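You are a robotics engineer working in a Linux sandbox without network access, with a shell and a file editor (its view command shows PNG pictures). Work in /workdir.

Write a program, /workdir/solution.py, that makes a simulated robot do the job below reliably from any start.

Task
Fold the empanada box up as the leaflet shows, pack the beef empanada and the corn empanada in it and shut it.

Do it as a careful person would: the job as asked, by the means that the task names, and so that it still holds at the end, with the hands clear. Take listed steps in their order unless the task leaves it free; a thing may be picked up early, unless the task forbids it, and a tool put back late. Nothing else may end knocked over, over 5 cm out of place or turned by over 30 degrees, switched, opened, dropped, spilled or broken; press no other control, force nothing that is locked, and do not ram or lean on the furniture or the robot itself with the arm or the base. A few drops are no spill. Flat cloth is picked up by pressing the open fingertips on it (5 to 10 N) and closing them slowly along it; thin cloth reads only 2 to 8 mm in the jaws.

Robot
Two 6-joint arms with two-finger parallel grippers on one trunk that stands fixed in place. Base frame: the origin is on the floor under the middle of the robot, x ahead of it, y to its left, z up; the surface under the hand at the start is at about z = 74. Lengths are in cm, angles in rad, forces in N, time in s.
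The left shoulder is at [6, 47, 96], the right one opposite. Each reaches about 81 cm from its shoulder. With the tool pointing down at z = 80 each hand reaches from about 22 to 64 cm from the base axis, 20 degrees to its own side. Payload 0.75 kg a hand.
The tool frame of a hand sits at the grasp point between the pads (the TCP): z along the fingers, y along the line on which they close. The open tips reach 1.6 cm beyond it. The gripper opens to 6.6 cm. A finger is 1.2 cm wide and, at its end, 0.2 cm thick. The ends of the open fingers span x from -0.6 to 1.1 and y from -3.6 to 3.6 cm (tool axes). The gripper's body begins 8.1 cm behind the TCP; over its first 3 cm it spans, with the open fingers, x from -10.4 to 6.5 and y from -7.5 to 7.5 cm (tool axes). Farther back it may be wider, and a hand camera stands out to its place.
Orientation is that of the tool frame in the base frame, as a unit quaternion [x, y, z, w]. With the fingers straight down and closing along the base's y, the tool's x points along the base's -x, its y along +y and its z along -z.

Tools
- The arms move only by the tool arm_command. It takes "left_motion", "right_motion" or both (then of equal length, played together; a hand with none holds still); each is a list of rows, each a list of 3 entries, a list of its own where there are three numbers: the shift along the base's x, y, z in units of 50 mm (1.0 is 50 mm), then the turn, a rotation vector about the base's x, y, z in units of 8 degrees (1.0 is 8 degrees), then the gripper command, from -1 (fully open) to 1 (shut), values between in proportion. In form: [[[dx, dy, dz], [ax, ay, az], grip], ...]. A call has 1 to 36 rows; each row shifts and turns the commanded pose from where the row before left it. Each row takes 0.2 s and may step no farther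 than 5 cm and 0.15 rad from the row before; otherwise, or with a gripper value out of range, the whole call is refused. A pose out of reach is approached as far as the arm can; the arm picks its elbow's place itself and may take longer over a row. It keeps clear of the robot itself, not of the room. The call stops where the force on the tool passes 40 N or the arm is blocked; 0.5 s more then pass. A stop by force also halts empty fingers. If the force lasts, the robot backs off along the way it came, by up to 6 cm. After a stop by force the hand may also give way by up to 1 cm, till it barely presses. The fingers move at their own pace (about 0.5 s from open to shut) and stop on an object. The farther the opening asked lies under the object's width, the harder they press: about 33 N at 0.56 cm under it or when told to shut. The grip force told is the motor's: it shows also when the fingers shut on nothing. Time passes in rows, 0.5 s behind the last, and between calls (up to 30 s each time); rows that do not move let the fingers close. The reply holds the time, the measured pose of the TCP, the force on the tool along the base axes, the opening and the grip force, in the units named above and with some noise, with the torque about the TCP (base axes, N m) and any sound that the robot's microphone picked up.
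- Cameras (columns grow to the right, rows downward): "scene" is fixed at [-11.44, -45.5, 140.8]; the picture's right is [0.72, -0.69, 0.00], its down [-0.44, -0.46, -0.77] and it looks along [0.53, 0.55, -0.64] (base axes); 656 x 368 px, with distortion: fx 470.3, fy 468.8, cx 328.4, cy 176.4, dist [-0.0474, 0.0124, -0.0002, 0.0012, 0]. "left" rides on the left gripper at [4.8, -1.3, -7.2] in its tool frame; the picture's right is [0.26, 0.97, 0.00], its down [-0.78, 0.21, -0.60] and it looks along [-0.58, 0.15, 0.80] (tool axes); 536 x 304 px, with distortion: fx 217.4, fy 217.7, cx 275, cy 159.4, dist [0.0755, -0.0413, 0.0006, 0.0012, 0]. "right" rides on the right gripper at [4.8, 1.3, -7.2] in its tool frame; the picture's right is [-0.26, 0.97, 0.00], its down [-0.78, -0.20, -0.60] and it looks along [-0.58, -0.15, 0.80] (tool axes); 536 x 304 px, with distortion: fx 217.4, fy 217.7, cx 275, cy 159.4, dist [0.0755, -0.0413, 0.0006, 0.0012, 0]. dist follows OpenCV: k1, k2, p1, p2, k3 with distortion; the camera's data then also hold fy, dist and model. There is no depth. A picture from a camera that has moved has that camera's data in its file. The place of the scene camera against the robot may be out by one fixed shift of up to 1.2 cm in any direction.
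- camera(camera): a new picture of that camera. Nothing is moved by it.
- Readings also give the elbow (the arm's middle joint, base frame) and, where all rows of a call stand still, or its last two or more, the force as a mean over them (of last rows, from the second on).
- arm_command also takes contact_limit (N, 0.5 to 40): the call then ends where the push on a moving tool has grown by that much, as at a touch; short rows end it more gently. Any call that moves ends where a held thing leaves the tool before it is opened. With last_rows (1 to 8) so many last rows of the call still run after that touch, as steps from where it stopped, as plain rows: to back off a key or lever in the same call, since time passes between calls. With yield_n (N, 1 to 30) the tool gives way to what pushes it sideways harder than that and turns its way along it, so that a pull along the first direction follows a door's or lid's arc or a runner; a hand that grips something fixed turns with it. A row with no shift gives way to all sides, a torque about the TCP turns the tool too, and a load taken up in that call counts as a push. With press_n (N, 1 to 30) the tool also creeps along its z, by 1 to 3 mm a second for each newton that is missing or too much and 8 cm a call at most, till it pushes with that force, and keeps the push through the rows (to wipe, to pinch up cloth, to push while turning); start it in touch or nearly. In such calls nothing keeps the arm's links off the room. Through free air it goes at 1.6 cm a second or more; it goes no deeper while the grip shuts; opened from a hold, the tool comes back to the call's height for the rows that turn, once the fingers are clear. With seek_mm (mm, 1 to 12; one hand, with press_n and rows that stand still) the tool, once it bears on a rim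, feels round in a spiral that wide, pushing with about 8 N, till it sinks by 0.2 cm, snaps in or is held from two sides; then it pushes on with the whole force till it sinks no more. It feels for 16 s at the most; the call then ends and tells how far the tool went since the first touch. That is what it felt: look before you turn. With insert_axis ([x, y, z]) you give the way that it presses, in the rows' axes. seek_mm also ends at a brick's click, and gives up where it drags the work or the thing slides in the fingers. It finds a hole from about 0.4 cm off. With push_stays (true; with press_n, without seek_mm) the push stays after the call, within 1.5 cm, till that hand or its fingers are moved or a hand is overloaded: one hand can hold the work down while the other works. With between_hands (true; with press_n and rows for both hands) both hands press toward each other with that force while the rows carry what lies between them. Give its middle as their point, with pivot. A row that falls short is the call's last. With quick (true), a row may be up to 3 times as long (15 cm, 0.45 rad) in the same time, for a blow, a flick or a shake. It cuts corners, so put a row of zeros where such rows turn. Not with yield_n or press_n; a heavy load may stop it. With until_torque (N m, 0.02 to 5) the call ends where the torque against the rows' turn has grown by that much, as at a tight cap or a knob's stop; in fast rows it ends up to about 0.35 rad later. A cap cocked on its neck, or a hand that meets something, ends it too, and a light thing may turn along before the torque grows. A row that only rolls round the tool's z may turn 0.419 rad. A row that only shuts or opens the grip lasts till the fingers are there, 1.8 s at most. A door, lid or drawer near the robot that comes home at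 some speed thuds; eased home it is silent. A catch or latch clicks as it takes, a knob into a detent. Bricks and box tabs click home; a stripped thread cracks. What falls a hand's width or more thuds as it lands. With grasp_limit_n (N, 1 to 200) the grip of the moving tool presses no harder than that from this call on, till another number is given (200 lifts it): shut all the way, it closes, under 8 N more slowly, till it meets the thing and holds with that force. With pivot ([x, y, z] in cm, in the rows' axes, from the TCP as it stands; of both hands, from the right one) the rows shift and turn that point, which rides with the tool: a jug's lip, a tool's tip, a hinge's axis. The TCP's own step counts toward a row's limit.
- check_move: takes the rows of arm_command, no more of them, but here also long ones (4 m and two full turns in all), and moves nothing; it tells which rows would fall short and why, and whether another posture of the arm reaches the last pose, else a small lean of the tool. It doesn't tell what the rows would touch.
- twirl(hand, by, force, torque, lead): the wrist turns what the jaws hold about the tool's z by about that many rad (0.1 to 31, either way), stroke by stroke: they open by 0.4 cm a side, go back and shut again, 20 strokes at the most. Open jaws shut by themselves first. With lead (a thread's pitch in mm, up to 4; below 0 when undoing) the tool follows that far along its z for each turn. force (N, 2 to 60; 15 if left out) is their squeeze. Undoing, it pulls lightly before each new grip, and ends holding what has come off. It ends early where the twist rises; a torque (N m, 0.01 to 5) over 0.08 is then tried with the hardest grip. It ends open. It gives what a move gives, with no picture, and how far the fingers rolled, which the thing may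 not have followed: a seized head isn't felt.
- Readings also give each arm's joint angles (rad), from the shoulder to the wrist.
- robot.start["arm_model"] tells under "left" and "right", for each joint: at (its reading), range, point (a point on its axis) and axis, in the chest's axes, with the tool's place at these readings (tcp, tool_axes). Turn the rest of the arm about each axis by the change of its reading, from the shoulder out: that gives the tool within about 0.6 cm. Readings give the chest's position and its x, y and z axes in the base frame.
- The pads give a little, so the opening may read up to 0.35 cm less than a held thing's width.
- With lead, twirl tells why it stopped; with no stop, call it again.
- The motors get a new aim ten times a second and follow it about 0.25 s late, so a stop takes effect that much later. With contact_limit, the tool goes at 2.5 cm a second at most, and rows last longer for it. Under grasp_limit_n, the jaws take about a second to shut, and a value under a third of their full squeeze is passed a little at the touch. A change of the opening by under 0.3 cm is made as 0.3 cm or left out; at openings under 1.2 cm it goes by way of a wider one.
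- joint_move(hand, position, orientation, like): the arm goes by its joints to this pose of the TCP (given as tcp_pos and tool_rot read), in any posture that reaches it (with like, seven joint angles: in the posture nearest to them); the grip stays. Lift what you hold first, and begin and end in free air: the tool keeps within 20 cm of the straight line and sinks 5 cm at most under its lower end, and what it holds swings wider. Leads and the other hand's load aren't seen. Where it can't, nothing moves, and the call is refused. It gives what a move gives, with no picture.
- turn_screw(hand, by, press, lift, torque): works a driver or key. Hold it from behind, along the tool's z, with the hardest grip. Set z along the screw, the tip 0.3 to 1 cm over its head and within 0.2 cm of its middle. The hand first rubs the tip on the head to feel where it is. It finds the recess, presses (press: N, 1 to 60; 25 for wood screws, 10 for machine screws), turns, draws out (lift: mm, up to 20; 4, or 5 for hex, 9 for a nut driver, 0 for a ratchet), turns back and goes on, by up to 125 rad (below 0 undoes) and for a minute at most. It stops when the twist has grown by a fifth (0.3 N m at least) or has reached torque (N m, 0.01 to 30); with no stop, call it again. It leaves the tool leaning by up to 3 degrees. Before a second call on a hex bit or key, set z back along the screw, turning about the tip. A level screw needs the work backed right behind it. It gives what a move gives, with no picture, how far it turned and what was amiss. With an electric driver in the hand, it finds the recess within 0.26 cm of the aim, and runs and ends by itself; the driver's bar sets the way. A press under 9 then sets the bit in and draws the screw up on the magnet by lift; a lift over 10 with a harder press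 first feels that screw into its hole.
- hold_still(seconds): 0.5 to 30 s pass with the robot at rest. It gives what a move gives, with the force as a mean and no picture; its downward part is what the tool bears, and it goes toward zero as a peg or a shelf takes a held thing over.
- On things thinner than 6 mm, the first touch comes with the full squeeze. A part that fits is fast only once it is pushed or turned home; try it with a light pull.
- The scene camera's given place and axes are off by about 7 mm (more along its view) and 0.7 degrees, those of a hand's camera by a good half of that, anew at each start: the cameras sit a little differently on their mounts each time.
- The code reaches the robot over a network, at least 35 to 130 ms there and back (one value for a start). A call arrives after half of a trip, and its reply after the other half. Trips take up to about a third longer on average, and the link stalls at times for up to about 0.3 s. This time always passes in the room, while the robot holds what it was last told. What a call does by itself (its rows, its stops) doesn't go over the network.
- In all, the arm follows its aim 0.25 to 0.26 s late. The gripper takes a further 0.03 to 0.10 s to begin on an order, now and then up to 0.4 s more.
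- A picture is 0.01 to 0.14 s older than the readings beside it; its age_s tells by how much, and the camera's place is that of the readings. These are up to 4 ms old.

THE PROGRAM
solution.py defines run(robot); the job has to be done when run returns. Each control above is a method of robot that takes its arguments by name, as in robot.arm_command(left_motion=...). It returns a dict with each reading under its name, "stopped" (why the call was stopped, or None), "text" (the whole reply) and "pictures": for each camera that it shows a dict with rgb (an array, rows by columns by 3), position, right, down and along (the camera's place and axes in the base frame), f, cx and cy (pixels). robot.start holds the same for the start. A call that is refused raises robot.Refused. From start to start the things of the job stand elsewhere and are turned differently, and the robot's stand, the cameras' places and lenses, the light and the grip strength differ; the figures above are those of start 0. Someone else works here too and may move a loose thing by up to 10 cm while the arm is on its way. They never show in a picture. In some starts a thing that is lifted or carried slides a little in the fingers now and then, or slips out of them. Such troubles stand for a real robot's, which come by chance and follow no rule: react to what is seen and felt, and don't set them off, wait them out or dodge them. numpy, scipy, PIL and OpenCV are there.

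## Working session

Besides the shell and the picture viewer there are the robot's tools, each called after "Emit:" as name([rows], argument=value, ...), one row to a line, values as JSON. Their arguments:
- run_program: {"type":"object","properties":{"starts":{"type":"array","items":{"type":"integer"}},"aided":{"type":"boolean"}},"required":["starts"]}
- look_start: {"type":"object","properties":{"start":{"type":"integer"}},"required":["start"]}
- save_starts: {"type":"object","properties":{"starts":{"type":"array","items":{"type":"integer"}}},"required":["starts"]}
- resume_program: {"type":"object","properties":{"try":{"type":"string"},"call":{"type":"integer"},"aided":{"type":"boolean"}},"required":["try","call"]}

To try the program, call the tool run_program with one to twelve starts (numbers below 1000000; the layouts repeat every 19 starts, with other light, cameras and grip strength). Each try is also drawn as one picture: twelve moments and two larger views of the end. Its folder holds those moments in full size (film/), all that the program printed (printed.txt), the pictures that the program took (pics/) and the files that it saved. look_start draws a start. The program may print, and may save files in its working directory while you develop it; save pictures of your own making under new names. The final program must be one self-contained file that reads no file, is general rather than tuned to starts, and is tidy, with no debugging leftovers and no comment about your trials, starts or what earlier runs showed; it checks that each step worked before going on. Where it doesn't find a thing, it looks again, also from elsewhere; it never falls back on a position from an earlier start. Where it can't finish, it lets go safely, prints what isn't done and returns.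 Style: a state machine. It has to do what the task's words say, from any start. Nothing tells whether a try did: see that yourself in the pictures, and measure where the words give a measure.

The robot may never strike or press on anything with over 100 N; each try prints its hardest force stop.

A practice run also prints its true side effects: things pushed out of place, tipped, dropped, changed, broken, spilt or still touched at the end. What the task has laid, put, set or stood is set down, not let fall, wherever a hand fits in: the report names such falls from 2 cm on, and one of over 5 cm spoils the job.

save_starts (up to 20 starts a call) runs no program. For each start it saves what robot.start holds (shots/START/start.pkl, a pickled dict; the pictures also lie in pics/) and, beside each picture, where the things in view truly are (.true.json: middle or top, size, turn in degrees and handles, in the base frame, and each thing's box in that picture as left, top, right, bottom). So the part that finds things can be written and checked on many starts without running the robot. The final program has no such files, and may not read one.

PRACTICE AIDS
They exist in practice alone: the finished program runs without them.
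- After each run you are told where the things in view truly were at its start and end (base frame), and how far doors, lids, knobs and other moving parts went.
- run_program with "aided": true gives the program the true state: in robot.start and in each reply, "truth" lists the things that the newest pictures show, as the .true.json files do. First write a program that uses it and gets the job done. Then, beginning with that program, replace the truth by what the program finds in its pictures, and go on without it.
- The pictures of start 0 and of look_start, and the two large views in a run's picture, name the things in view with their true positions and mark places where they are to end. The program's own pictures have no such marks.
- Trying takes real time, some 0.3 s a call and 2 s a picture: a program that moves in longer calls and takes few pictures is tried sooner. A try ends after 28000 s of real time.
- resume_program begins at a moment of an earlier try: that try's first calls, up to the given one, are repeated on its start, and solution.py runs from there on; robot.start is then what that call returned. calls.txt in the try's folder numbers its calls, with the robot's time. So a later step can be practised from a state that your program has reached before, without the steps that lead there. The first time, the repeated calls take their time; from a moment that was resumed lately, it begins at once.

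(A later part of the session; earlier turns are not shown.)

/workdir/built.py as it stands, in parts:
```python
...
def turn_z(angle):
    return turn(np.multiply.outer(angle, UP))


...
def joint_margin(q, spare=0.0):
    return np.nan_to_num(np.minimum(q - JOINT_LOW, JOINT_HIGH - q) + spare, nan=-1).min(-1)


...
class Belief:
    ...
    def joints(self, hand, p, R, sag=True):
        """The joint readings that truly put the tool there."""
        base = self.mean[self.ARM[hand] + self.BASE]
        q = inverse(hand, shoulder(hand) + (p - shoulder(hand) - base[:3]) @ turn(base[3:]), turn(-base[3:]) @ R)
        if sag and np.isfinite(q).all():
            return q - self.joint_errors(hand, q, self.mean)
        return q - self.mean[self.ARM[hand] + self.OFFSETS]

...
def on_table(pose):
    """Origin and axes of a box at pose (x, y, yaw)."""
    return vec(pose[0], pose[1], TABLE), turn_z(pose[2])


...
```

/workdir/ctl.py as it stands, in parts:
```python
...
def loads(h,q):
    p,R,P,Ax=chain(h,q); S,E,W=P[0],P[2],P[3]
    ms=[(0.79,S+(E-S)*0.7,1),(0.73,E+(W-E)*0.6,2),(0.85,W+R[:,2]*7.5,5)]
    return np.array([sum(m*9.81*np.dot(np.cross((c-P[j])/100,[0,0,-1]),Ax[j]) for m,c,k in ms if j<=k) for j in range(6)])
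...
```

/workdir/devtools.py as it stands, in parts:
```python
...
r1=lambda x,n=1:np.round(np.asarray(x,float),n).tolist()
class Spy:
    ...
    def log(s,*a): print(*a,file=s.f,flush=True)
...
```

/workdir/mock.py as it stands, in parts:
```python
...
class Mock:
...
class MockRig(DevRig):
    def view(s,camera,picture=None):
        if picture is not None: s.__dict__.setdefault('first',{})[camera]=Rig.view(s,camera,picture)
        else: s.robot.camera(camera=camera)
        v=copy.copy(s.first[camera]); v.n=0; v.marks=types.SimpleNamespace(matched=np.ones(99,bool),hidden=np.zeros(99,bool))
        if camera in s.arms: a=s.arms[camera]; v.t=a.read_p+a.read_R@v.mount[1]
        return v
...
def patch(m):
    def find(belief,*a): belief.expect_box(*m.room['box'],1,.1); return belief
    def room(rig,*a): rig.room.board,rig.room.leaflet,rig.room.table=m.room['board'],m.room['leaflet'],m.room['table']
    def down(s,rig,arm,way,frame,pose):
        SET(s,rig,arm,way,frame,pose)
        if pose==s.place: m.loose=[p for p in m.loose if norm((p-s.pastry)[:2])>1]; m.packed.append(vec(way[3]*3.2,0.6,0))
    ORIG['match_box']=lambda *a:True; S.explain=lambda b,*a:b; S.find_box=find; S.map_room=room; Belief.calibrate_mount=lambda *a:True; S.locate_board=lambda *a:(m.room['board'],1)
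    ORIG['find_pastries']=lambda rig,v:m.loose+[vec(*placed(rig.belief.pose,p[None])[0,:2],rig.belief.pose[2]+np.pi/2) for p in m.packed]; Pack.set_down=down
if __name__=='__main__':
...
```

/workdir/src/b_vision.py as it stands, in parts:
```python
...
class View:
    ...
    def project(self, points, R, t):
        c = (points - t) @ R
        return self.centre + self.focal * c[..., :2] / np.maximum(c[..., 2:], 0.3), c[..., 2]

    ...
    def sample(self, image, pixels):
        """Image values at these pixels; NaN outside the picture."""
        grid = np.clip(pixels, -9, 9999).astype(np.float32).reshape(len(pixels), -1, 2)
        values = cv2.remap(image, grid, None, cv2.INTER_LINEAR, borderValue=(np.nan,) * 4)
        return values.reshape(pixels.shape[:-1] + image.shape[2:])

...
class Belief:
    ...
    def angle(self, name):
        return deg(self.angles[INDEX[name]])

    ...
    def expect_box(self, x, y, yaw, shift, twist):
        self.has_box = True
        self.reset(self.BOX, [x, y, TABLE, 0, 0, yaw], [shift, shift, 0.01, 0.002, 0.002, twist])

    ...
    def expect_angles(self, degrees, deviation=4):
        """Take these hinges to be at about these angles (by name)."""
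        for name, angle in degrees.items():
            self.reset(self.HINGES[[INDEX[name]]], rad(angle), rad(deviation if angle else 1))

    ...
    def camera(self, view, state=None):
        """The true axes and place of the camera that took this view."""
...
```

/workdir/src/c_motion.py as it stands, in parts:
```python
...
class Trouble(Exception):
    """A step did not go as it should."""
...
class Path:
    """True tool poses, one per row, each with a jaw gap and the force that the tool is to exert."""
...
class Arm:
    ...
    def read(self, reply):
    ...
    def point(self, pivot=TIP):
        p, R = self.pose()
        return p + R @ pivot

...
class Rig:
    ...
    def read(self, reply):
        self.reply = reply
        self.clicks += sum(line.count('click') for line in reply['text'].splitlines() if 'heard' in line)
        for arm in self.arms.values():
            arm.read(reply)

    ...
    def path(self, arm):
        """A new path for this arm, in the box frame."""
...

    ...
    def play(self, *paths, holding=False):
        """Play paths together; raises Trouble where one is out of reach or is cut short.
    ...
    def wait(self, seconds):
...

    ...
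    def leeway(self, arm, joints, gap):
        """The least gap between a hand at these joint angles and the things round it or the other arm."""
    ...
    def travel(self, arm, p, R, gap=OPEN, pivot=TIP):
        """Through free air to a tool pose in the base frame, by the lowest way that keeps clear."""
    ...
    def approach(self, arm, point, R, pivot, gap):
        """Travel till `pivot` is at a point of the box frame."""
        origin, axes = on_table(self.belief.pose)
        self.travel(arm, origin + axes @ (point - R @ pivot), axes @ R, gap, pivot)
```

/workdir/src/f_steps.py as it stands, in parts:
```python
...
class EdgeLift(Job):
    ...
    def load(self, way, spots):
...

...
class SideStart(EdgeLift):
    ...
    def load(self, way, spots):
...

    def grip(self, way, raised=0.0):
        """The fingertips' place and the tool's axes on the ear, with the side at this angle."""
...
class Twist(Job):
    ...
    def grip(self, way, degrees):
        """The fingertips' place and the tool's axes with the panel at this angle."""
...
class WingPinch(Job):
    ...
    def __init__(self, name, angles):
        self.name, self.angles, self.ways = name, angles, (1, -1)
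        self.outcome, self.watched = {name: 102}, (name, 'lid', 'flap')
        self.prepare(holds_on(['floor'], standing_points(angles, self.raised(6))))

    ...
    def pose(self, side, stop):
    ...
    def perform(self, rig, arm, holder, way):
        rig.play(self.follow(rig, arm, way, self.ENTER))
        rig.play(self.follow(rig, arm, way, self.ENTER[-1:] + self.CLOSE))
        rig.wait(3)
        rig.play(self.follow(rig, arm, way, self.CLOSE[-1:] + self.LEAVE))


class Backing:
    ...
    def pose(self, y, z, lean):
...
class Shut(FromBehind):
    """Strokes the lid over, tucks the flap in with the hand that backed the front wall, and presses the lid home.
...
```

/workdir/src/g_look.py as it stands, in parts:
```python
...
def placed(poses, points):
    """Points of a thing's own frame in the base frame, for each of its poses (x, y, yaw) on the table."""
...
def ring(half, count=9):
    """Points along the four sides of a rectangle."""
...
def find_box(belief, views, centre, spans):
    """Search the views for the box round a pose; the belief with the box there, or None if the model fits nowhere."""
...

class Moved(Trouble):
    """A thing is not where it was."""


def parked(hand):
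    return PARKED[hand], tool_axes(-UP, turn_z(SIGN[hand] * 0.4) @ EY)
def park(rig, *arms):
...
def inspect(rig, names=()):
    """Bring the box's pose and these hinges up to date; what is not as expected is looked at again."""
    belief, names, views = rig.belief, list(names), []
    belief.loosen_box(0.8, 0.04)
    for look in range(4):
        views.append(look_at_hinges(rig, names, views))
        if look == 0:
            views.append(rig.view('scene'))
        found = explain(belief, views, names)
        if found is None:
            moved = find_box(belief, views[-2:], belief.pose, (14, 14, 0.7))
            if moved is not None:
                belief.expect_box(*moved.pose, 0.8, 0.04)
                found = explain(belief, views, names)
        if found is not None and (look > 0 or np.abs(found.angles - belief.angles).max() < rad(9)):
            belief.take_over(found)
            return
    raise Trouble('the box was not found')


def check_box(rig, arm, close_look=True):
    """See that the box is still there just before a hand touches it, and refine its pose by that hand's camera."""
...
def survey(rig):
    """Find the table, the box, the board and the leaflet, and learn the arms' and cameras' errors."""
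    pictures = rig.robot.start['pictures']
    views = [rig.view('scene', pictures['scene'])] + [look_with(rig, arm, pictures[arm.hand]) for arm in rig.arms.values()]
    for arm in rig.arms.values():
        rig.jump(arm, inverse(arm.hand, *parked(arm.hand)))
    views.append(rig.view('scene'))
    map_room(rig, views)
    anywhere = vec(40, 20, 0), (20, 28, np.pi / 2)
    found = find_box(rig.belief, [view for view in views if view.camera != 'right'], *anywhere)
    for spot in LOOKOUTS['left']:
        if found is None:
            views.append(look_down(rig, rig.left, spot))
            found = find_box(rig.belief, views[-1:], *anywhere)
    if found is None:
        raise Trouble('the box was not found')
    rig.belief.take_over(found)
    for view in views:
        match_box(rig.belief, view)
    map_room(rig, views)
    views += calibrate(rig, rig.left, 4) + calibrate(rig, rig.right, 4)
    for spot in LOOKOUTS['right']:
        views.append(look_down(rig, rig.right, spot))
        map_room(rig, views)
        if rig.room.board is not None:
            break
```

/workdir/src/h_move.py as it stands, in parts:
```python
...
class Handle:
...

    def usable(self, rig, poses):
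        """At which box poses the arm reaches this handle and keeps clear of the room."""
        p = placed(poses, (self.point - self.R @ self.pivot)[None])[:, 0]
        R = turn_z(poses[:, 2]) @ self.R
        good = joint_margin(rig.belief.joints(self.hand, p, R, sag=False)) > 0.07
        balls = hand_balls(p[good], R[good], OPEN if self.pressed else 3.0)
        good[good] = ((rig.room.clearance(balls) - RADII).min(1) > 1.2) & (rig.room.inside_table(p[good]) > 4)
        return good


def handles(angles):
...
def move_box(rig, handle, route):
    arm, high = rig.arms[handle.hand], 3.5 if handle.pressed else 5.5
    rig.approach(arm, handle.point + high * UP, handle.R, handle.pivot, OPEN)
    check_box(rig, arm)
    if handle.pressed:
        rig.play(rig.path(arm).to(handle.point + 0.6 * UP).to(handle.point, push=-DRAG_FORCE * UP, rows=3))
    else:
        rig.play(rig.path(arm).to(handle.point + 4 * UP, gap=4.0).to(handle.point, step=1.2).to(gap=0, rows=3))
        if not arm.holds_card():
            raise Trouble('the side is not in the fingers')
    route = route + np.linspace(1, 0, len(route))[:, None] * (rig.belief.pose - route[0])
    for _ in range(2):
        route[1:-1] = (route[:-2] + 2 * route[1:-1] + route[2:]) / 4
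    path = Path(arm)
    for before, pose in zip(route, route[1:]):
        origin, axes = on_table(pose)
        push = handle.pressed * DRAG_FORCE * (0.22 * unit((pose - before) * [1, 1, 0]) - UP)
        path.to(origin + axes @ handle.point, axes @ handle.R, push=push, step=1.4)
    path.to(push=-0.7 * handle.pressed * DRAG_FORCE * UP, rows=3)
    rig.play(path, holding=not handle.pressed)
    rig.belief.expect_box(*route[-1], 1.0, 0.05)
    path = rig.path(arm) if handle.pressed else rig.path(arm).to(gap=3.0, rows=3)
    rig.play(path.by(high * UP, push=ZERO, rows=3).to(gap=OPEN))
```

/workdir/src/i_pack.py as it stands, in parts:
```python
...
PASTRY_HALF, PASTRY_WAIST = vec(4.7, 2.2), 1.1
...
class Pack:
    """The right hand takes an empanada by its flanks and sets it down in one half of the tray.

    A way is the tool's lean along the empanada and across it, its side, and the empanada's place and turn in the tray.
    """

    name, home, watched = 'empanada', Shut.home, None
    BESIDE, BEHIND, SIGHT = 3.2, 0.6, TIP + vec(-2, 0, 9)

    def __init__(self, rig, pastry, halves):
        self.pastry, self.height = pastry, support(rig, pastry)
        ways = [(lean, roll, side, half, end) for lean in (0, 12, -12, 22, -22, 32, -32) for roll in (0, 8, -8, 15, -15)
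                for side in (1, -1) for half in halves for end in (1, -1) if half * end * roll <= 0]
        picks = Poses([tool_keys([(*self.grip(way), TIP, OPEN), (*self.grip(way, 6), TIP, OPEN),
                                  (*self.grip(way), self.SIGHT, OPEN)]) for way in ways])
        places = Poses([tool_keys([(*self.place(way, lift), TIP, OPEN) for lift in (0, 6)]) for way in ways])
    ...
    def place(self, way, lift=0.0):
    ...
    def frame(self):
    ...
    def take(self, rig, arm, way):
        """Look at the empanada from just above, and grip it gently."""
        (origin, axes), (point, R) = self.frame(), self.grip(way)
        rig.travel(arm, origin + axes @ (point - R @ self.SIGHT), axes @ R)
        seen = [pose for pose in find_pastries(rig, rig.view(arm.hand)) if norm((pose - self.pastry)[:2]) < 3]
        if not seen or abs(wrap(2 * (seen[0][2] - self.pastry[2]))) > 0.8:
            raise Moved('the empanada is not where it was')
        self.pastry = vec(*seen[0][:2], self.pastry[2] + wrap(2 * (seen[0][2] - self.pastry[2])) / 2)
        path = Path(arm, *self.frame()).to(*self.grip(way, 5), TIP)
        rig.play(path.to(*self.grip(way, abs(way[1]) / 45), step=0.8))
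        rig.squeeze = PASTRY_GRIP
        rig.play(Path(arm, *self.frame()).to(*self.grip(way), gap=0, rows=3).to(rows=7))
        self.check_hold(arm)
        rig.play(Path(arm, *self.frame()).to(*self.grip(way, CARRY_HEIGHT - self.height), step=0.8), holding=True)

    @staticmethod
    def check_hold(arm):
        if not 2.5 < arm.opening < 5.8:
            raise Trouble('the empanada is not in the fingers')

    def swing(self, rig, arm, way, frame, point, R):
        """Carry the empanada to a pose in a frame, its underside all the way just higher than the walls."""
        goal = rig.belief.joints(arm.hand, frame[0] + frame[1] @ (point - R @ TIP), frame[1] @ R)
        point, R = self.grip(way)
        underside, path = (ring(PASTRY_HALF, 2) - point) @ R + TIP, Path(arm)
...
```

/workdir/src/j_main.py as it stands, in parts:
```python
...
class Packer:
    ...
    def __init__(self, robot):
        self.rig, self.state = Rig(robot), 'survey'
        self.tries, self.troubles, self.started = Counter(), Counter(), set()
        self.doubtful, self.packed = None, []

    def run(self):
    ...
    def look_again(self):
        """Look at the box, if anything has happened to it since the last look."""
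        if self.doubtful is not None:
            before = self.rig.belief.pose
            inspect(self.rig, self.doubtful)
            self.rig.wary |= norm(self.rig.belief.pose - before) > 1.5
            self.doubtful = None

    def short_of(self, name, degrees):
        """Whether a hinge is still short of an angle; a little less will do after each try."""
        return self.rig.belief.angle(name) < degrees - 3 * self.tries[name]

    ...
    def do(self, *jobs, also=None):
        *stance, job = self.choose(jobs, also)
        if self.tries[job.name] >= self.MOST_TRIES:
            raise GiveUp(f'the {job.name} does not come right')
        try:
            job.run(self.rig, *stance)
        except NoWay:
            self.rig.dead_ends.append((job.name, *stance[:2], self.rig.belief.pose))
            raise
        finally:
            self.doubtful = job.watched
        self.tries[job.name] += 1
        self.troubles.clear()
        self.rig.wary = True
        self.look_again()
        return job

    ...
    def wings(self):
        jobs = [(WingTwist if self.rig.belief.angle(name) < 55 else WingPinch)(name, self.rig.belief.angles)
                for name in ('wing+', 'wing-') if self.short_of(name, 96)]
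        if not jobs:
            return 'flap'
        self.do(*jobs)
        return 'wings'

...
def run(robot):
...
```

View /workdir/v/a.png

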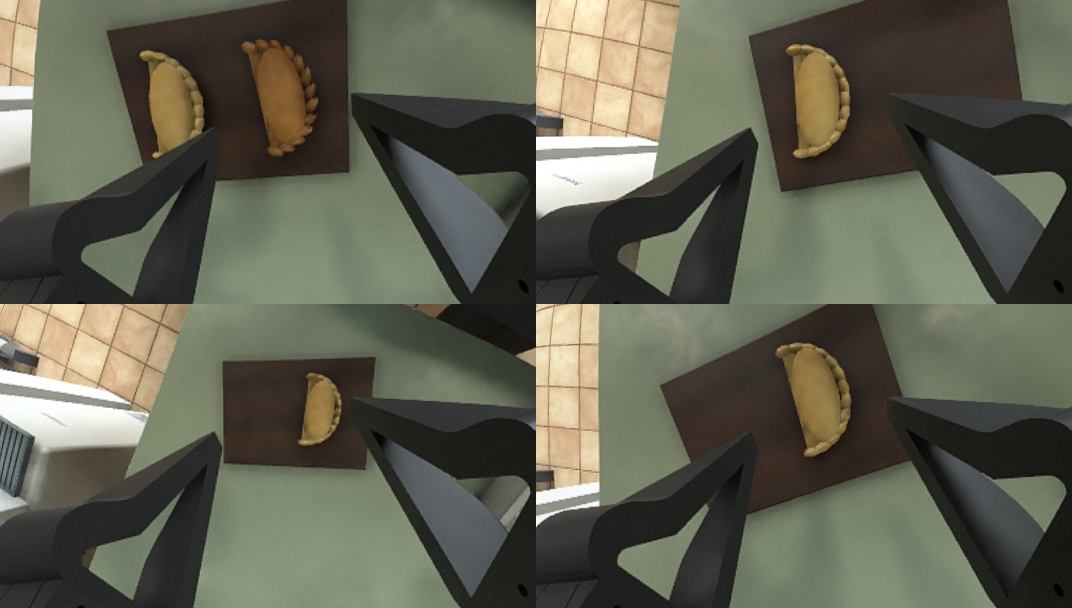

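```bash
cd /workdir && python3 - <<'EOF'
p='src/i_pack.py'; s=open(p).read()
s=s.replace('''        path = Path(arm, *self.frame()).to(*self.grip(way, 5), TIP)
        rig.play(path.to(*self.grip(way, abs(way[1]) / 45), step=0.8))
''','''        rig.play(Path(arm, *self.frame()).to(*self.grip(way, 5), TIP).to(*self.grip(way, 3), step=0.8))
        self.check_place(rig, rig.view(arm.hand))
        rig.play(Path(arm, *self.frame()).to(*self.grip(way, abs(way[1]) / 45), step=0.8))
''')
s=s.replace('''    @staticmethod
    def check_hold(arm):''','''    def check_place(self, rig, view):
        """See that the empanada still lies between the fingers, so that neither comes down on it."""
        points = placed(self.pastry, ring(0.55 * PASTRY_HALF) + (self.height + PASTRY_WAIST) * UP)
        pixels = view.project(points, *rig.belief.camera(view))[0]
        shown = view.sample(view.covered.astype(np.float32), pixels) == 0
        if shown.sum() > 8 and view.sample(view.pastry.astype(np.float32), pixels[shown]).mean() < 0.7:
            raise Moved('the empanada is not between the fingers')

    @staticmethod
    def check_hold(arm):''')
s=s.replace('''        self.check_place(rig, rig.view(arm.hand))
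''','''        if rig.wary:
            self.check_place(rig, rig.view(arm.hand))
''')
open(p,'w').write(s)

p='src/h_move.py'; s=open(p).read()
s=s.replace('''    rig.play(path, holding=not handle.pressed)
    rig.belief.expect_box(*route[-1], 1.0, 0.05)
''','''    try:
        rig.play(path, holding=not handle.pressed)
    finally:
        rig.belief.expect_box(*handle.box_pose(arm), 1.0, 0.05)
''')
s=s.replace('''    def usable(self, rig, poses):''','''    def box_pose(self, arm):
        """Where the box is while this arm has it by this handle."""
        axes = arm.pose()[1] @ self.R.T
        yaw = np.arctan2(axes[1, 0], axes[0, 0])
        return *(arm.point(self.pivot) - turn_z(yaw) @ self.point)[:2], yaw

    def usable(self, rig, poses):''')
open(p,'w').write(s)

p='src/g_look.py'; s=open(p).read()
s=s.replace("find_box(belief, views[-2:], belief.pose, (14, 14, 0.7))","find_box(belief, views[-2:], *((belief.pose, (14, 14, 0.7)) if look < 2 else ANYWHERE))")
s=s.replace('''        if look == 0:
            views.append(rig.view('scene'))
''','''        if look % 2 == 0:
            views.append(rig.view('scene'))
''')
s=s.replace("    raise Trouble('the box was not found')\n\n\ndef check_box","    raise Lost('the box was not found')\n\n\ndef check_box")
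s=s.replace('''    anywhere = vec(40, 20, 0), (20, 28, np.pi / 2)
''','').replace("*anywhere","*ANYWHERE")
s=s.replace('''

class Moved(Trouble):
    """A thing is not where it was."""
''','''ANYWHERE = vec(40, 20, 0), (20, 28, np.pi / 2)


class Moved(Trouble):
    """A thing is not where it was."""


class Lost(Trouble):
    """No view shows the box in the shape that it is thought to have."""
''')
open(p,'w').write(s)

p='src/f_steps.py'; s=open(p).read()
s=s.replace("        rig.wait(3)\n","        rig.wait(1)\n").replace("{name: 102}","{name: 98}")
open(p,'w').write(s)

p='src/j_main.py'; s=open(p).read()
s=s.replace("self.short_of(name, 96)","self.short_of(name, 90)")
s=s.replace("        self.doubtful, self.packed = None, []\n","        self.doubtful, self.other_shape, self.packed = None, {}, []\n")
old=s[s.index("        if self.doubtful is not None:\n            before"):s.index("    def short_of")]
new='''        if self.doubtful is None:
            return
        belief, before = self.rig.belief, self.rig.belief.pose
        try:
            inspect(self.rig, self.doubtful)
        except Lost:
            shape, self.other_shape = self.other_shape, {name: belief.angle(name) for name in self.other_shape}
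            belief.expect_angles(shape)
            raise
        self.rig.wary |= norm(belief.pose - before) > 1.5
        self.doubtful, self.other_shape = None, {}

'''
s=s.replace(old,new)
s=s.replace('''        """Look at the box, if anything has happened to it since the last look."""''','''        """Look at the box, if anything has happened to it; if it is lost, the last step may not have taken."""''')
s=s.replace('''        try:
            job.run(self.rig, *stance)
''','''        self.other_shape = {name: self.rig.belief.angle(name) for name in job.outcome}
        try:
            job.run(self.rig, *stance)
''')
open(p,'w').write(s)
p='src/i_pack.py'; s=open(p).read()
s=s.replace("    name, home, watched = 'empanada', Shut.home, None\n","    name, home, outcome, watched = 'empanada', Shut.home, {}, None\n")
open(p,'w').write(s)
p='mock.py'; s=open(p).read()
s=s.replace("Pack.set_down=down","Pack.set_down=down; Pack.check_place=lambda *a:0")
open(p,'w').write(s)
EOF
sed -n '/^class View/,/^class Marks/p' src/b_vision.py | cut -c1-150; grep -n -A10 "def expect_box" src/b_vision.py; sed -n '/^LOOKOUTS/,/^class Moved/p' src/g_look.py
```

```text
class View:
    """An undistorted picture with its colour features and the camera's given pose."""

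    def __init__(self, picture):
        u, _, v = np.linalg.svd(np.column_stack([picture[k] for k in ('right', 'down', 'along')]))
        self.R, self.t = u @ v, vec(picture['position'])
        self.focal = vec(picture['f'], picture.get('fy', picture['f']))
        self.centre = vec(picture['cx'], picture['cy'])
        matrix = np.column_stack([np.diag([*self.focal, 1])[:, :2], [*self.centre, 1]])
        self.rgb = cv2.undistort(picture['rgb'], matrix, vec(picture.get('dist', [0] * 5))).astype(np.float32)
        self.size = vec(self.rgb.shape[1::-1])
        log = np.log(cv2.GaussianBlur(self.rgb, (0, 0), 0.6) + 6)
        self.pink = log @ np.float32([0.6, -1, 0.4])
        self.light = log.mean(-1)
        self.brown = log[..., 0] - log[..., 2]
        self.features = np.dstack([self.pink, self.light, self.brown])
        self.dark = min(4.3, np.percentile(self.light, 75) - 0.8)
        self.split, self.marks = self.card_table_split(), None
        self.classify()

    def card_table_split(self):
        """The pinkness halfway between the green table's and the card's."""
        split, pink = -0.062, self.pink[(self.light > self.dark + 0.3) & (self.brown < 0.45)]
        for _ in range(3):
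            near = pink[np.abs(pink - split) < 0.1]
            table, card = near[near < split], near[near > split]
            if min(len(table), len(card)) > 1500:
                split = np.clip((np.median(table) + np.median(card)) / 2, -0.095, -0.03)
        return split

    def classify(self):
        """How much each pixel looks like the table, like card or paper, like food, and like the board or food."""
        def above(image, level, width):
            return np.clip((image - level) / width + 0.5, 0, 1)

        green = (self.pink < self.split) & (self.light > self.dark) & (self.brown < 0.45)
        cast, level = np.median(self.features[green], 0)[:0:-1] if green.sum() > 500 else (0.15, self.dark + 0.6)
        warm = self.brown - cast
        bright, pinkish = above(self.light, self.dark, 0.2), above(self.pink, self.split, 0.03)
        plain = 1 - above(warm, 0.25, 0.1)
        self.table, self.pale = bright * plain * (1 - pinkish), bright * plain * pinkish
        golden = above(warm, 0.36, 0.1)
        food = (golden > 0.5) & ((self.rgb[..., 0] + 6) * (1 - np.exp(-warm)) > 0.37 * np.exp(level))
        self.pastry = cv2.morphologyEx(food.astype(np.uint8), cv2.MORPH_OPEN, np.ones((3, 3)))
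        self.features[cv2.morphologyEx(self.pastry, cv2.MORPH_OPEN, np.ones((15, 15))) > 0] = 0
        self.wood = np.maximum(golden * above(self.light, self.dark - 0.4, 0.2), (1 - bright) * pinkish * above(warm, 0.1, 0.1))

    def blank_out(self, mask):
        """Make these pixels count as showing nothing."""
        self.covered = mask > 0
        for image in (self.features, self.table, self.pale, self.pastry, self.wood):
            image[self.covered] = 0

    def project(self, points, R, t):
        c = (points - t) @ R
        return self.centre + self.focal * c[..., :2] / np.maximum(c[..., 2:], 0.3), c[..., 2]

    def rays(self, pixels, R):
        return np.column_stack([(pixels - self.centre) / self.focal, np.ones(len(pixels))]) @ R.T

    def sample(self, image, pixels):
        """Image values at these pixels; NaN outside the picture."""
        grid = np.clip(pixels, -9, 9999).astype(np.float32).reshape(len(pixels), -1, 2)
        values = cv2.remap(image, grid, None, cv2.INTER_LINEAR, borderValue=(np.nan,) * 4)
        return values.reshape(pixels.shape[:-1] + image.shape[2:])

    def edge_geometry(self, points, along, outward, R, t):
        """Pixels and picture normals of edge points, and how they move along these with the point."""
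        pixels, depth = self.project(points, R, t)
        tangent = unit(self.project(points + 0.02 * along, R, t)[0] - pixels)
        normal = np.column_stack([-tangent[:, 1], tangent[:, 0]])
        away = self.project(points + 0.02 * outward, R, t)[0] - pixels
        normal *= np.sign((normal * away).sum(1) + 1e-12)[:, None]
        gain = normal * self.focal / depth[:, None]
        gain = np.column_stack([gain, -(gain * (pixels - self.centre) / self.focal).sum(1)]) @ R.T
        return pixels, normal, gain


class Marks:
252:    def expect_box(self, x, y, yaw, shift, twist):
253-        self.has_box = True
254-        self.reset(self.BOX, [x, y, TABLE, 0, 0, yaw], [shift, shift, 0.01, 0.002, 0.002, twist])
255-
256-    def loosen_box(self, shift, twist):
257-        self.expect_box(*self.pose, shift, twist)
258-
259-    def expect_angles(self, degrees, deviation=4):
260-        """Take these hinges to be at about these angles (by name)."""
261-        for name, angle in degrees.items():
262-            self.reset(self.HINGES[[INDEX[name]]], rad(angle), rad(deviation if angle else 1))
LOOKOUTS = {'left': ((38, 22), (46, 36), (36, 6)), 'right': ((42, -20), (48, -8), (34, -30))}
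ANYWHERE = vec(40, 20, 0), (20, 28, np.pi / 2)


class Moved(Trouble):
```

```bash
cd /workdir && python3 - <<'EOF'
p='src/j_main.py'; s=open(p).read()
s=s.replace('''        self.other_shape = {name: self.rig.belief.angle(name) for name in job.outcome}
        try:
''','''        before, self.other_shape = {name: self.rig.belief.angle(name) for name in job.outcome}, job.outcome
        try:
''')
s=s.replace("        self.troubles.clear()\n        self.rig.wary = True\n","        self.troubles.clear()\n        self.rig.wary, self.other_shape = True, before\n")
s=s.replace("if it is lost, the last step may not have taken.","if it is lost, the last step may have ended otherwise.")
open(p,'w').write(s)
EOF
./mockall 2 4; cut -c1-330 /tmp/mockall.txt | tail -12; free -m | head -2
```

```text
2 done 1134s 474c 112p cpu57 Sir0.8 M For0.9 M Sir0.8 Fol0.8 Eal1.0 Eal1.0 Eal1.0 M Eal1.0 M Frl0.7 M Lir1.0 Wir1.0 Wir1.0 M Wir1.0 Wir0.9 M Flr0.8 M Bal1.0 Par1.0 Par1.0 Shl1.0
4 done 1203s 505c 122p cpu73 Sir1.0 M Fol0.8 M M Sir0.9 M Fol0.8 Ear1.0 Eal0.9 M !! ears: NoWay no free way for the left hand @ ears do choose choose move move_box approac M Eal1.0 Eal1.0 M Frl0.6 Lir0.7 M Wir0.9 Wir1.0 M Wir1.0 Wir1.0 M Flr0.9 M !! back: NoWay no free way for the left hand @ back do choose choose move move_box 
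               total        used        free      shared  buff/cache   available
Mem:            3984         343        3550          13         323        3641
```

```bash
cd /workdir && grep -B3 -A6 '^!!' /tmp/mock/4/log.txt | grep -v " fit\|==" | cut -c1-150 | head -24; cat > /tmp/f8.py <<'EOF'
import sys,os; sys.path.insert(0,'/workdir')
from mock import *
os.chdir('/tmp'); m=Mock(4); patch(m); L=open('/tmp/mock/4/log.txt').read().split('\n'); snaps=pickle.load(open('/tmp/mock/4/snaps.pkl','rb'))
for k,l in enumerate(L):
    if l.startswith('!!'):
        n=[int(x.split()[1]) for x in L[k:] if x.startswith('==')][0]; own,rg=pickle.loads(snaps[n]); rg.pop('T')
        g=Rig(m); g.__dict__.update(rg); g.left,g.right=g.arms['left'],g.arms['right']; mv=[x for x in L[:k] if x.startswith('MOVE')][-1]; print(mv,r1(g.belief.pose,2))
        for h in handles(g.belief.angles):
            if h.hand=='left' and str(r1(h.point)) in mv and h.usable(g,g.belief.pose[None])[0]:
                o,ax=on_table(g.belief.pose); q=g.belief.joints('left',o+ax@(h.point+5.5*UP-h.R@TIP),ax@h.R)
                print('  ',r1(h.cost),r1(q,2),f'{joint_margin(q):.2f}',np.isfinite(q).all() and f'{g.leeway(g.left,[q],OPEN):.1f}')
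EOF
python3 /tmp/f8.py
```

```text
190 INSPECT box[36.1, 12.6],55 S+~82 S-~82 Ef+~9 Ef-~72 Eb+~88 Eb-~9 | box?  cpu1
MOVE left grip [-8.2, -3.5, 1.8] to [36.1, 26.6],175 in 21
!! ears: NoWay no free way for the left hand @ ears do choose choose move move_box approach travel
191 let_go |r e[-0.21,0.28,1.9] 2.3 F[-0,1,-0] | box?  heard: click
195 INSPECT box[36.1, 12.6],55 S+~82 S-~82 Ef+~9 Ef-~72 Eb+~88 Eb-~9 | box?  cpu1
MOVE left grip [-8.2, -3.5, 1.8] to [36.1, 26.6],175 in 21
197 CHECK_BOX box[36.1, 12.6],55 S+~82 S-~82 Ef+~9 Ef-~72 Eb+~88 Eb-~9 | box?  cpu0
--
411 INSPECT box[31.3, 8.1],174 F~89 T~84 I~96 B~24 L~39 Fl~34 S+~89 S-~89 Ef+~90 Ef-~90 Eb+~88 Eb-~88 W+~98 W-~98 | box?  cpu1
MOVE left grip [-8.2, 3.5, 1.8] to [35.8, 8.1],4 in 19
!! back: NoWay no free way for the left hand @ back do choose choose move move_box approach travel
412 let_go |l e[-0.17,-0.19,1.16] 1.5 F[-0,0,0] | box?  heard: click
416 INSPECT box[31.3, 8.1],174 F~89 T~84 I~96 B~24 L~39 Fl~34 S+~89 S-~89 Ef+~90 Ef-~90 Eb+~88 Eb-~88 W+~98 W-~98 | box?  cpu1
MOVE left grip [-8.2, 3.5, 1.8] to [35.8, 8.1],4 in 19
418 CHECK_BOX box[31.3, 8.1],174 F~89 T~84 I~96 B~24 L~39 Fl~34 S+~89 S-~89 Ef+~90 Ef-~90 Eb+~88 Eb-~88 W+~98 W-~98 | box?  cpu0
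MOVE left grip [-8.2, -3.5, 1.8] to [36.1, 26.6],175 in 21 [36.08, 12.59, 0.96]
   0.0 [0.99, 0.72, 1.25, -0.0, 1.17, 0.37] 0.47 4.0
   0.0 [0.99, 0.69, 1.29, -0.0, 1.15, -2.76] 0.22 4.0
   8.3 [1.07, 0.5, 1.73, -0.36, 0.55, 0.73] 0.35 3.9
   8.3 [1.07, 0.49, 1.76, -0.38, 0.53, -2.39] 0.33 3.9
MOVE left grip [-8.2, 3.5, 1.8] to [35.8, 8.1],4 in 19 [31.29, 8.14, 3.04]
   0.0 [0.91, 0.8, 1.1, -0.0, 1.25, 2.38] 0.39 4.3
   8.3 [0.78, 0.63, 1.5, 0.48, 0.79, 1.95] 0.56 4.3
   8.3 [0.79, 0.63, 1.48, 0.47, 0.8, -1.17] 0.56 4.2
```

```bash
cd /workdir && python3 - <<'EOF'
p='src/h_move.py'; s=open(p).read()
s=s.replace('''    rig.approach(arm, handle.point + high * UP''','''    park(rig, rig.arms[OTHER[handle.hand]])
    rig.approach(arm, handle.point + high * UP''')
open(p,'w').write(s)
p='src/c_motion.py'; s=open(p).read()
s=s.replace('''        """Travel till `pivot` is at a point of the box frame."""
        origin, axes = on_table(self.belief.pose)
        self.travel(arm, origin + axes @ (point - R @ pivot), axes @ R, gap, pivot)
''','''        """Travel till `pivot` is at a point of the box frame, if need be by way of the parking place."""
        origin, axes = on_table(self.belief.pose)
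        goal = origin + axes @ (point - R @ pivot), axes @ R, gap, pivot
        try:
            self.travel(arm, *goal)
        except NoWay:
            park(self, arm)
            self.travel(arm, *goal)
''')
open(p,'w').write(s)
EOF
./mockall 4 9; cut -c1-330 /tmp/mockall.txt | tail -12
```

```text
4 done 1197s 498c 118p cpu59 Sir1.0 M Fol0.8 M M Sir0.9 M Fol0.8 Ear1.0 Eal0.9 M Eal1.0 Eal1.0 M Frl0.6 Lir0.7 M Wir0.9 Wir1.0 M Wir1.0 Wir1.0 M Flr0.9 M Bal1.0 Par1.0 Par1.0 Shl0.5
9 done 1137s 470c 112p cpu48 M Sir1.0 M Sir0.9 Fol0.6 M Fol0.8 Eal1.0 Eal1.0 Eal1.0 Eal1.0 M Frl0.7 Lir1.0 M Wir0.8 Wir1.0 M Wir1.0 Wir1.0 M Flr1.0 Bar1.0 M Par1.0 Par1.0 Shl0.9
```

Emit:
run_program(starts=[2,3,4,9,11,13,14,17], aided=true)

```text
start 2: the program ran to its end; ended at 1188 s after 415 calls; force stops 8, the hardest at 47 N; side effects: none; picture: runs/063_start2/film.png
truly, at the start (base frame, cm): empanada box middle [31.7, 5.4, 74.1], turned 29.0 degrees; beef empanada middle [35.9, -26.0, 76.1], turned 108.0 degrees; empanada box inside top [31.6, 5.5, 74.3], turned 29.0 degrees; corn empanada middle [45.7, -24.1, 76.1], turned 93.0 degrees; empanada box back wall middle [26.9, 14.1, 74.1], turned to -0.0 degrees (shut 90.0, open 0.0); empanada box right side middle [40.9, 10.4, 74.1], turned to 0.0 degrees (shut 90.0, open 0.0); empanada box right back ear middle [36.1, 19.0, 74.1], turned to 0.0 degrees (shut 90.0, open 0.0); empanada box front wall middle [36.5, -3.3, 74.1], turned to -0.0 degrees (shut 90.0, open 0.0); empanada box left side middle [22.6, 0.3, 74.1], turned to 0.0 degrees (shut 90.0, open 0.0); empanada box right front ear middle [45.7, 1.4, 74.1], turned to -0.0 degrees (shut 90.0, open 0.0); empanada box left back ear middle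 [17.9, 9.0, 74.1], turned to 0.0 degrees (shut 90.0, open 0.0); empanada box lid middle [22.4, 22.3, 74.1], turned to -0.0 degrees (shut 90.0, open 0.0); empanada box wall top middle [37.8, -5.6, 74.1], turned to -0.0 degrees (shut 90.0, open 0.0); empanada box right lid wing middle [30.5, 27.1, 74.1], turned to 0.0 degrees (shut 90.0, open 0.0); empanada box inner wall middle [39.0, -7.9, 74.1], turned to 0.0 degrees (shut 90.0, open 0.0); empanada box left front ear middle [27.5, -8.6, 74.1], turned to -0.0 degrees (shut 90.0, open 0.0)
truly, at the end (base frame, cm): empanada box middle [32.6, 17.3, 74.2], turned -179.0 degrees; beef empanada middle [35.9, -26.0, 76.1], turned 108.0 degrees; empanada box inside top [32.6, 17.1, 74.3], turned -179.0 degrees; corn empanada middle [45.7, -24.1, 76.1], turned 93.0 degrees; empanada box inner wall middle [32.4, 26.0, 80.2], turned to 69.6 degrees (shut 90.0, open 0.0); empanada box wall top middle [32.4, 27.4, 78.3], turned to 7.1 degrees (shut 90.0, open 0.0); empanada box right front ear middle [26.4, 24.8, 77.1], turned to 83.5 degrees (shut 90.0, open 0.0); empanada box front wall middle [32.4, 26.1, 76.1], turned to 58.4 degrees (shut 90.0, open 0.0); empanada box left front ear middle [38.5, 25.1, 77.1], turned to 81.5 degrees (shut 90.0, open 0.0); serving board middle [40.8, -25.1, 74.4], turned 101.0 degrees; empanada box right side middle [23.8, 17.1, 76.3], turned to 73.0 degrees (shut 90.0, open 0.0); empanada box left side middle [41.4, 17.4, 76.3], turned to 73.5 degrees (shut 90.0, open 0.0); empanada box lid flap middle [33.2, -11.0, 74.2], turned to 0.2 degrees (shut 90.0, open 0.0); empanada box right back ear middle [26.4, 9.8, 77.0], turned to 89.4 degrees (shut 90.0, open 0.0); empanada box left back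 ear middle [39.1, 10.0, 77.0], turned to 89.6 degrees (shut 90.0, open 0.0); empanada box back wall middle [32.8, 7.3, 74.2], turned to -0.0 degrees (shut 90.0, open 0.0)
truly, parts that move: empanada box back wall turns from 90 (shut) to 0 (open) degrees: -0 at the start, -2.5 to 1.1 on the way, -0 at the end; empanada box right side turns from 90 (shut) to 0 (open) degrees: 0 at the start, 0 to 136.4 on the way, 73 at the end; empanada box right back ear turns from 90 (shut) to 0 (open) degrees: 0 at the start, -2.3 to 149.8 on the way, 89.4 at the end; empanada box front wall turns from 90 (shut) to 0 (open) degrees: -0 at the start, -0 to 100.9 on the way, 58.4 at the end; empanada box left side turns from 90 (shut) to 0 (open) degrees: 0 at the start, 0 to 137.2 on the way, 73.5 at the end; empanada box right front ear turns from 90 (shut) to 0 (open) degrees: -0 at the start, -2.7 to 135 on the way, 83.5 at the end; empanada box left back ear turns from 90 (shut) to 0 (open) degrees: 0 at the start, -5.8 to 150.1 on the way, 89.6 at the end; empanada box lid turns from 90 (shut) to 0 (open) degrees: -0 at the start, -0.1 to 2.7 on the way, 0 at the end
front: stopped in row 1 (right hand): the force on the tool passed its limit at 40 N (the readings are from after the stop); the commanded pose is now the measured one
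front: stopped in row 6 (left hand): the force on the tool passed its limit at 43 N (the readings are from after the stop); the commanded pose is now the measured one
front: stopped in row 5 (left hand): the force on the tool passed its limit at 42 N (the readings are from after the stop); the commanded pose is now the measured one
front: stopped in row 9 (left hand): the force on the tool passed its limit at 42 N (the readings are from after the stop); the commanded pose is now the measured one
front: stopped in row 9 (left hand): the force on the tool passed its limit at 45 N (the readings are from after the stop); the commanded pose is now the measured one
front: stopped in row 9 (left hand): the force on the tool passed its limit at 44 N (the readings are from after the stop); the commanded pose is now the measured one
front: stopped in row 9 (left hand): the force on the tool passed its limit at 47 N (the readings are from after the stop); the commanded pose is now the measured one
front: stopped in row 4 (left hand): the force on the tool passed its limit at 47 N (the readings are from after the stop); the commanded pose is now the measured one
Not done: lock the front wall, lift the lid, fold the wings, fold the flap, raise the back wall, pack the empanadas, shut the box

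start 3: the program ran to its end; ended at 1774 s after 626 calls; force stops 7, the hardest at 48 N; side effects: none; picture: runs/063_start3/film.png
truly, at the start (base frame, cm): empanada box middle [48.4, 34.2, 74.1], turned -9.0 degrees; beef empanada middle [48.0, -8.9, 76.1], turned -108.0 degrees; empanada box inside top [48.4, 34.4, 74.3], turned -9.0 degrees; corn empanada middle [39.0, -4.7, 76.1], turned -123.0 degrees; empanada box left side middle [38.0, 35.8, 74.1], turned to 0.0 degrees (shut 90.0, open 0.0); empanada box front wall middle [46.9, 24.4, 74.1], turned to -0.0 degrees (shut 90.0, open 0.0); empanada box back wall middle [49.8, 44.1, 74.1], turned to -0.0 degrees (shut 90.0, open 0.0); empanada box wall top middle [46.5, 21.9, 74.1], turned to -0.0 degrees (shut 90.0, open 0.0); empanada box left front ear middle [36.6, 25.7, 74.1], turned to -0.0 degrees (shut 90.0, open 0.0); empanada box right side middle [58.7, 32.7, 74.1], turned to 0.0 degrees (shut 90.0, open 0.0); empanada box left back ear middle [39.5, 45.5, 74.1], turned to 0.0 degrees (shut 90.0, open 0.0); empanada box inner wall middle [46.1, 19.3, 74.1], turned to 0.0 degrees (shut 90.0, open 0.0); empanada box right front ear middle [57.1, 22.6, 74.1], turned to -0.0 degrees (shut 90.0, open 0.0); empanada box right back ear middle [60.1, 42.5, 74.1], turned to 0.0 degrees (shut 90.0, open 0.0); empanada box lid middle [51.2, 53.4, 74.1], turned to 0.0 degrees (shut 90.0, open 0.0); empanada box left lid wing middle [42.0, 55.0, 74.1], turned to 0.0 degrees (shut 90.0, open 0.0)
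truly, at the end (base frame, cm): empanada box middle [34.8, 15.8, 74.2], turned -178.0 degrees; beef empanada middle [48.6, -10.2, 76.1], turned -100.0 degrees; empanada box inside top [34.8, 15.6, 74.3], turned -178.0 degrees; empanada box inner wall middle [34.5, 24.4, 80.0], turned to 76.3 degrees (shut 90.0, open 0.0); empanada box wall top middle [34.5, 26.0, 78.3], turned to 6.9 degrees (shut 90.0, open 0.0); empanada box right front ear middle [28.7, 23.3, 76.9], turned to 80.8 degrees (shut 90.0, open 0.0); empanada box front wall middle [34.5, 24.6, 76.1], turned to 57.5 degrees (shut 90.0, open 0.0); empanada box lid flap middle [35.6, -8.0, 85.3], turned to 1.2 degrees (shut 90.0, open 0.0); empanada box right side middle [26.2, 15.5, 76.4], turned to 78.2 degrees (shut 90.0, open 0.0); empanada box left side middle [43.4, 16.0, 76.4], turned to 79.2 degrees (shut 90.0, open 0.0); empanada box right back ear middle [28.9, 8.3, 76.9], turned to 90.2 degrees (shut 90.0, open 0.0); empanada box right lid wing middle [26.0, -2.1, 79.3], turned to 0.0 degrees (shut 90.0, open 0.0); serving board middle [43.9, -8.8, 74.4], turned -107.0 degrees; empanada box lid middle [35.4, -1.6, 79.1], turned to 43.8 degrees (shut 90.0, open 0.0); empanada box left back ear middle [41.1, 8.6, 76.8], turned to 89.4 degrees (shut 90.0, open 0.0); empanada box left lid wing middle [44.8, -1.5, 79.3], turned to 0.2 degrees (shut 90.0, open 0.0)
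truly, parts that move: empanada box left side turns from 90 (shut) to 0 (open) degrees: 0 at the start, 0 to 136.5 on the way, 79.2 at the end; empanada box front wall turns from 90 (shut) to 0 (open) degrees: -0 at the start, -1.1 to 100 on the way, 57.5 at the end; empanada box back wall turns from 90 (shut) to 0 (open) degrees: -0 at the start, -1.9 to 8.5 on the way, -0 at the end; empanada box wall top turns from 90 (shut) to 0 (open) degrees: -0 at the start, -0.6 to 21.3 on the way, 6.9 at the end; empanada box left front ear turns from 90 (shut) to 0 (open) degrees: -0 at the start, -2.2 to 130.9 on the way, 80.9 at the end; empanada box right side turns from 90 (shut) to 0 (open) degrees: 0 at the start, 0 to 135.3 on the way, 78.2 at the end; empanada box left back ear turns from 90 (shut) to 0 (open) degrees: 0 at the start, -2.9 to 150 on the way, 89.4 at the end; empanada box inner wall turns from 90 (shut) to 0 (open) degrees: 0 at the start, 0 to 127.9 on the way, 76.3 at the end
front: stopped in row 6 (left hand): the force on the tool passed its limit at 40 N (the readings are from after the stop); the commanded pose is now the measured one
front: stopped in row 6 (left hand): the force on the tool passed its limit at 40 N (the readings are from after the stop); the commanded pose is now the measured one
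front: stopped in row 6 (left hand): the force on the tool passed its limit at 45 N (the readings are from after the stop); the commanded pose is now the measured one
front: stopped in row 9 (left hand): the force on the tool passed its limit at 46 N (the readings are from after the stop); the commanded pose is now the measured one
front: stopped in row 5 (left hand): the force on the tool passed its limit at 48 N (the readings are from after the stop); the commanded pose is now the measured one
front: stopped in row 5 (left hand): the force on the tool passed its limit at 40 N (the readings are from after the stop); the commanded pose is now the measured one
front: stopped in row 3 (left hand): the force on the tool passed its limit at 40 N (the readings are from after the stop); the commanded pose is now the measured one
front: the top does not come right
Not done: lock the front wall, lift the lid, fold the wings, fold the flap, raise the back wall, pack the empanadas, shut the box

start 4: the program ran to its end; ended at 401 s after 163 calls; force stops 8, the hardest at 46 N; side effects: none; picture: runs/063_start4/film.png
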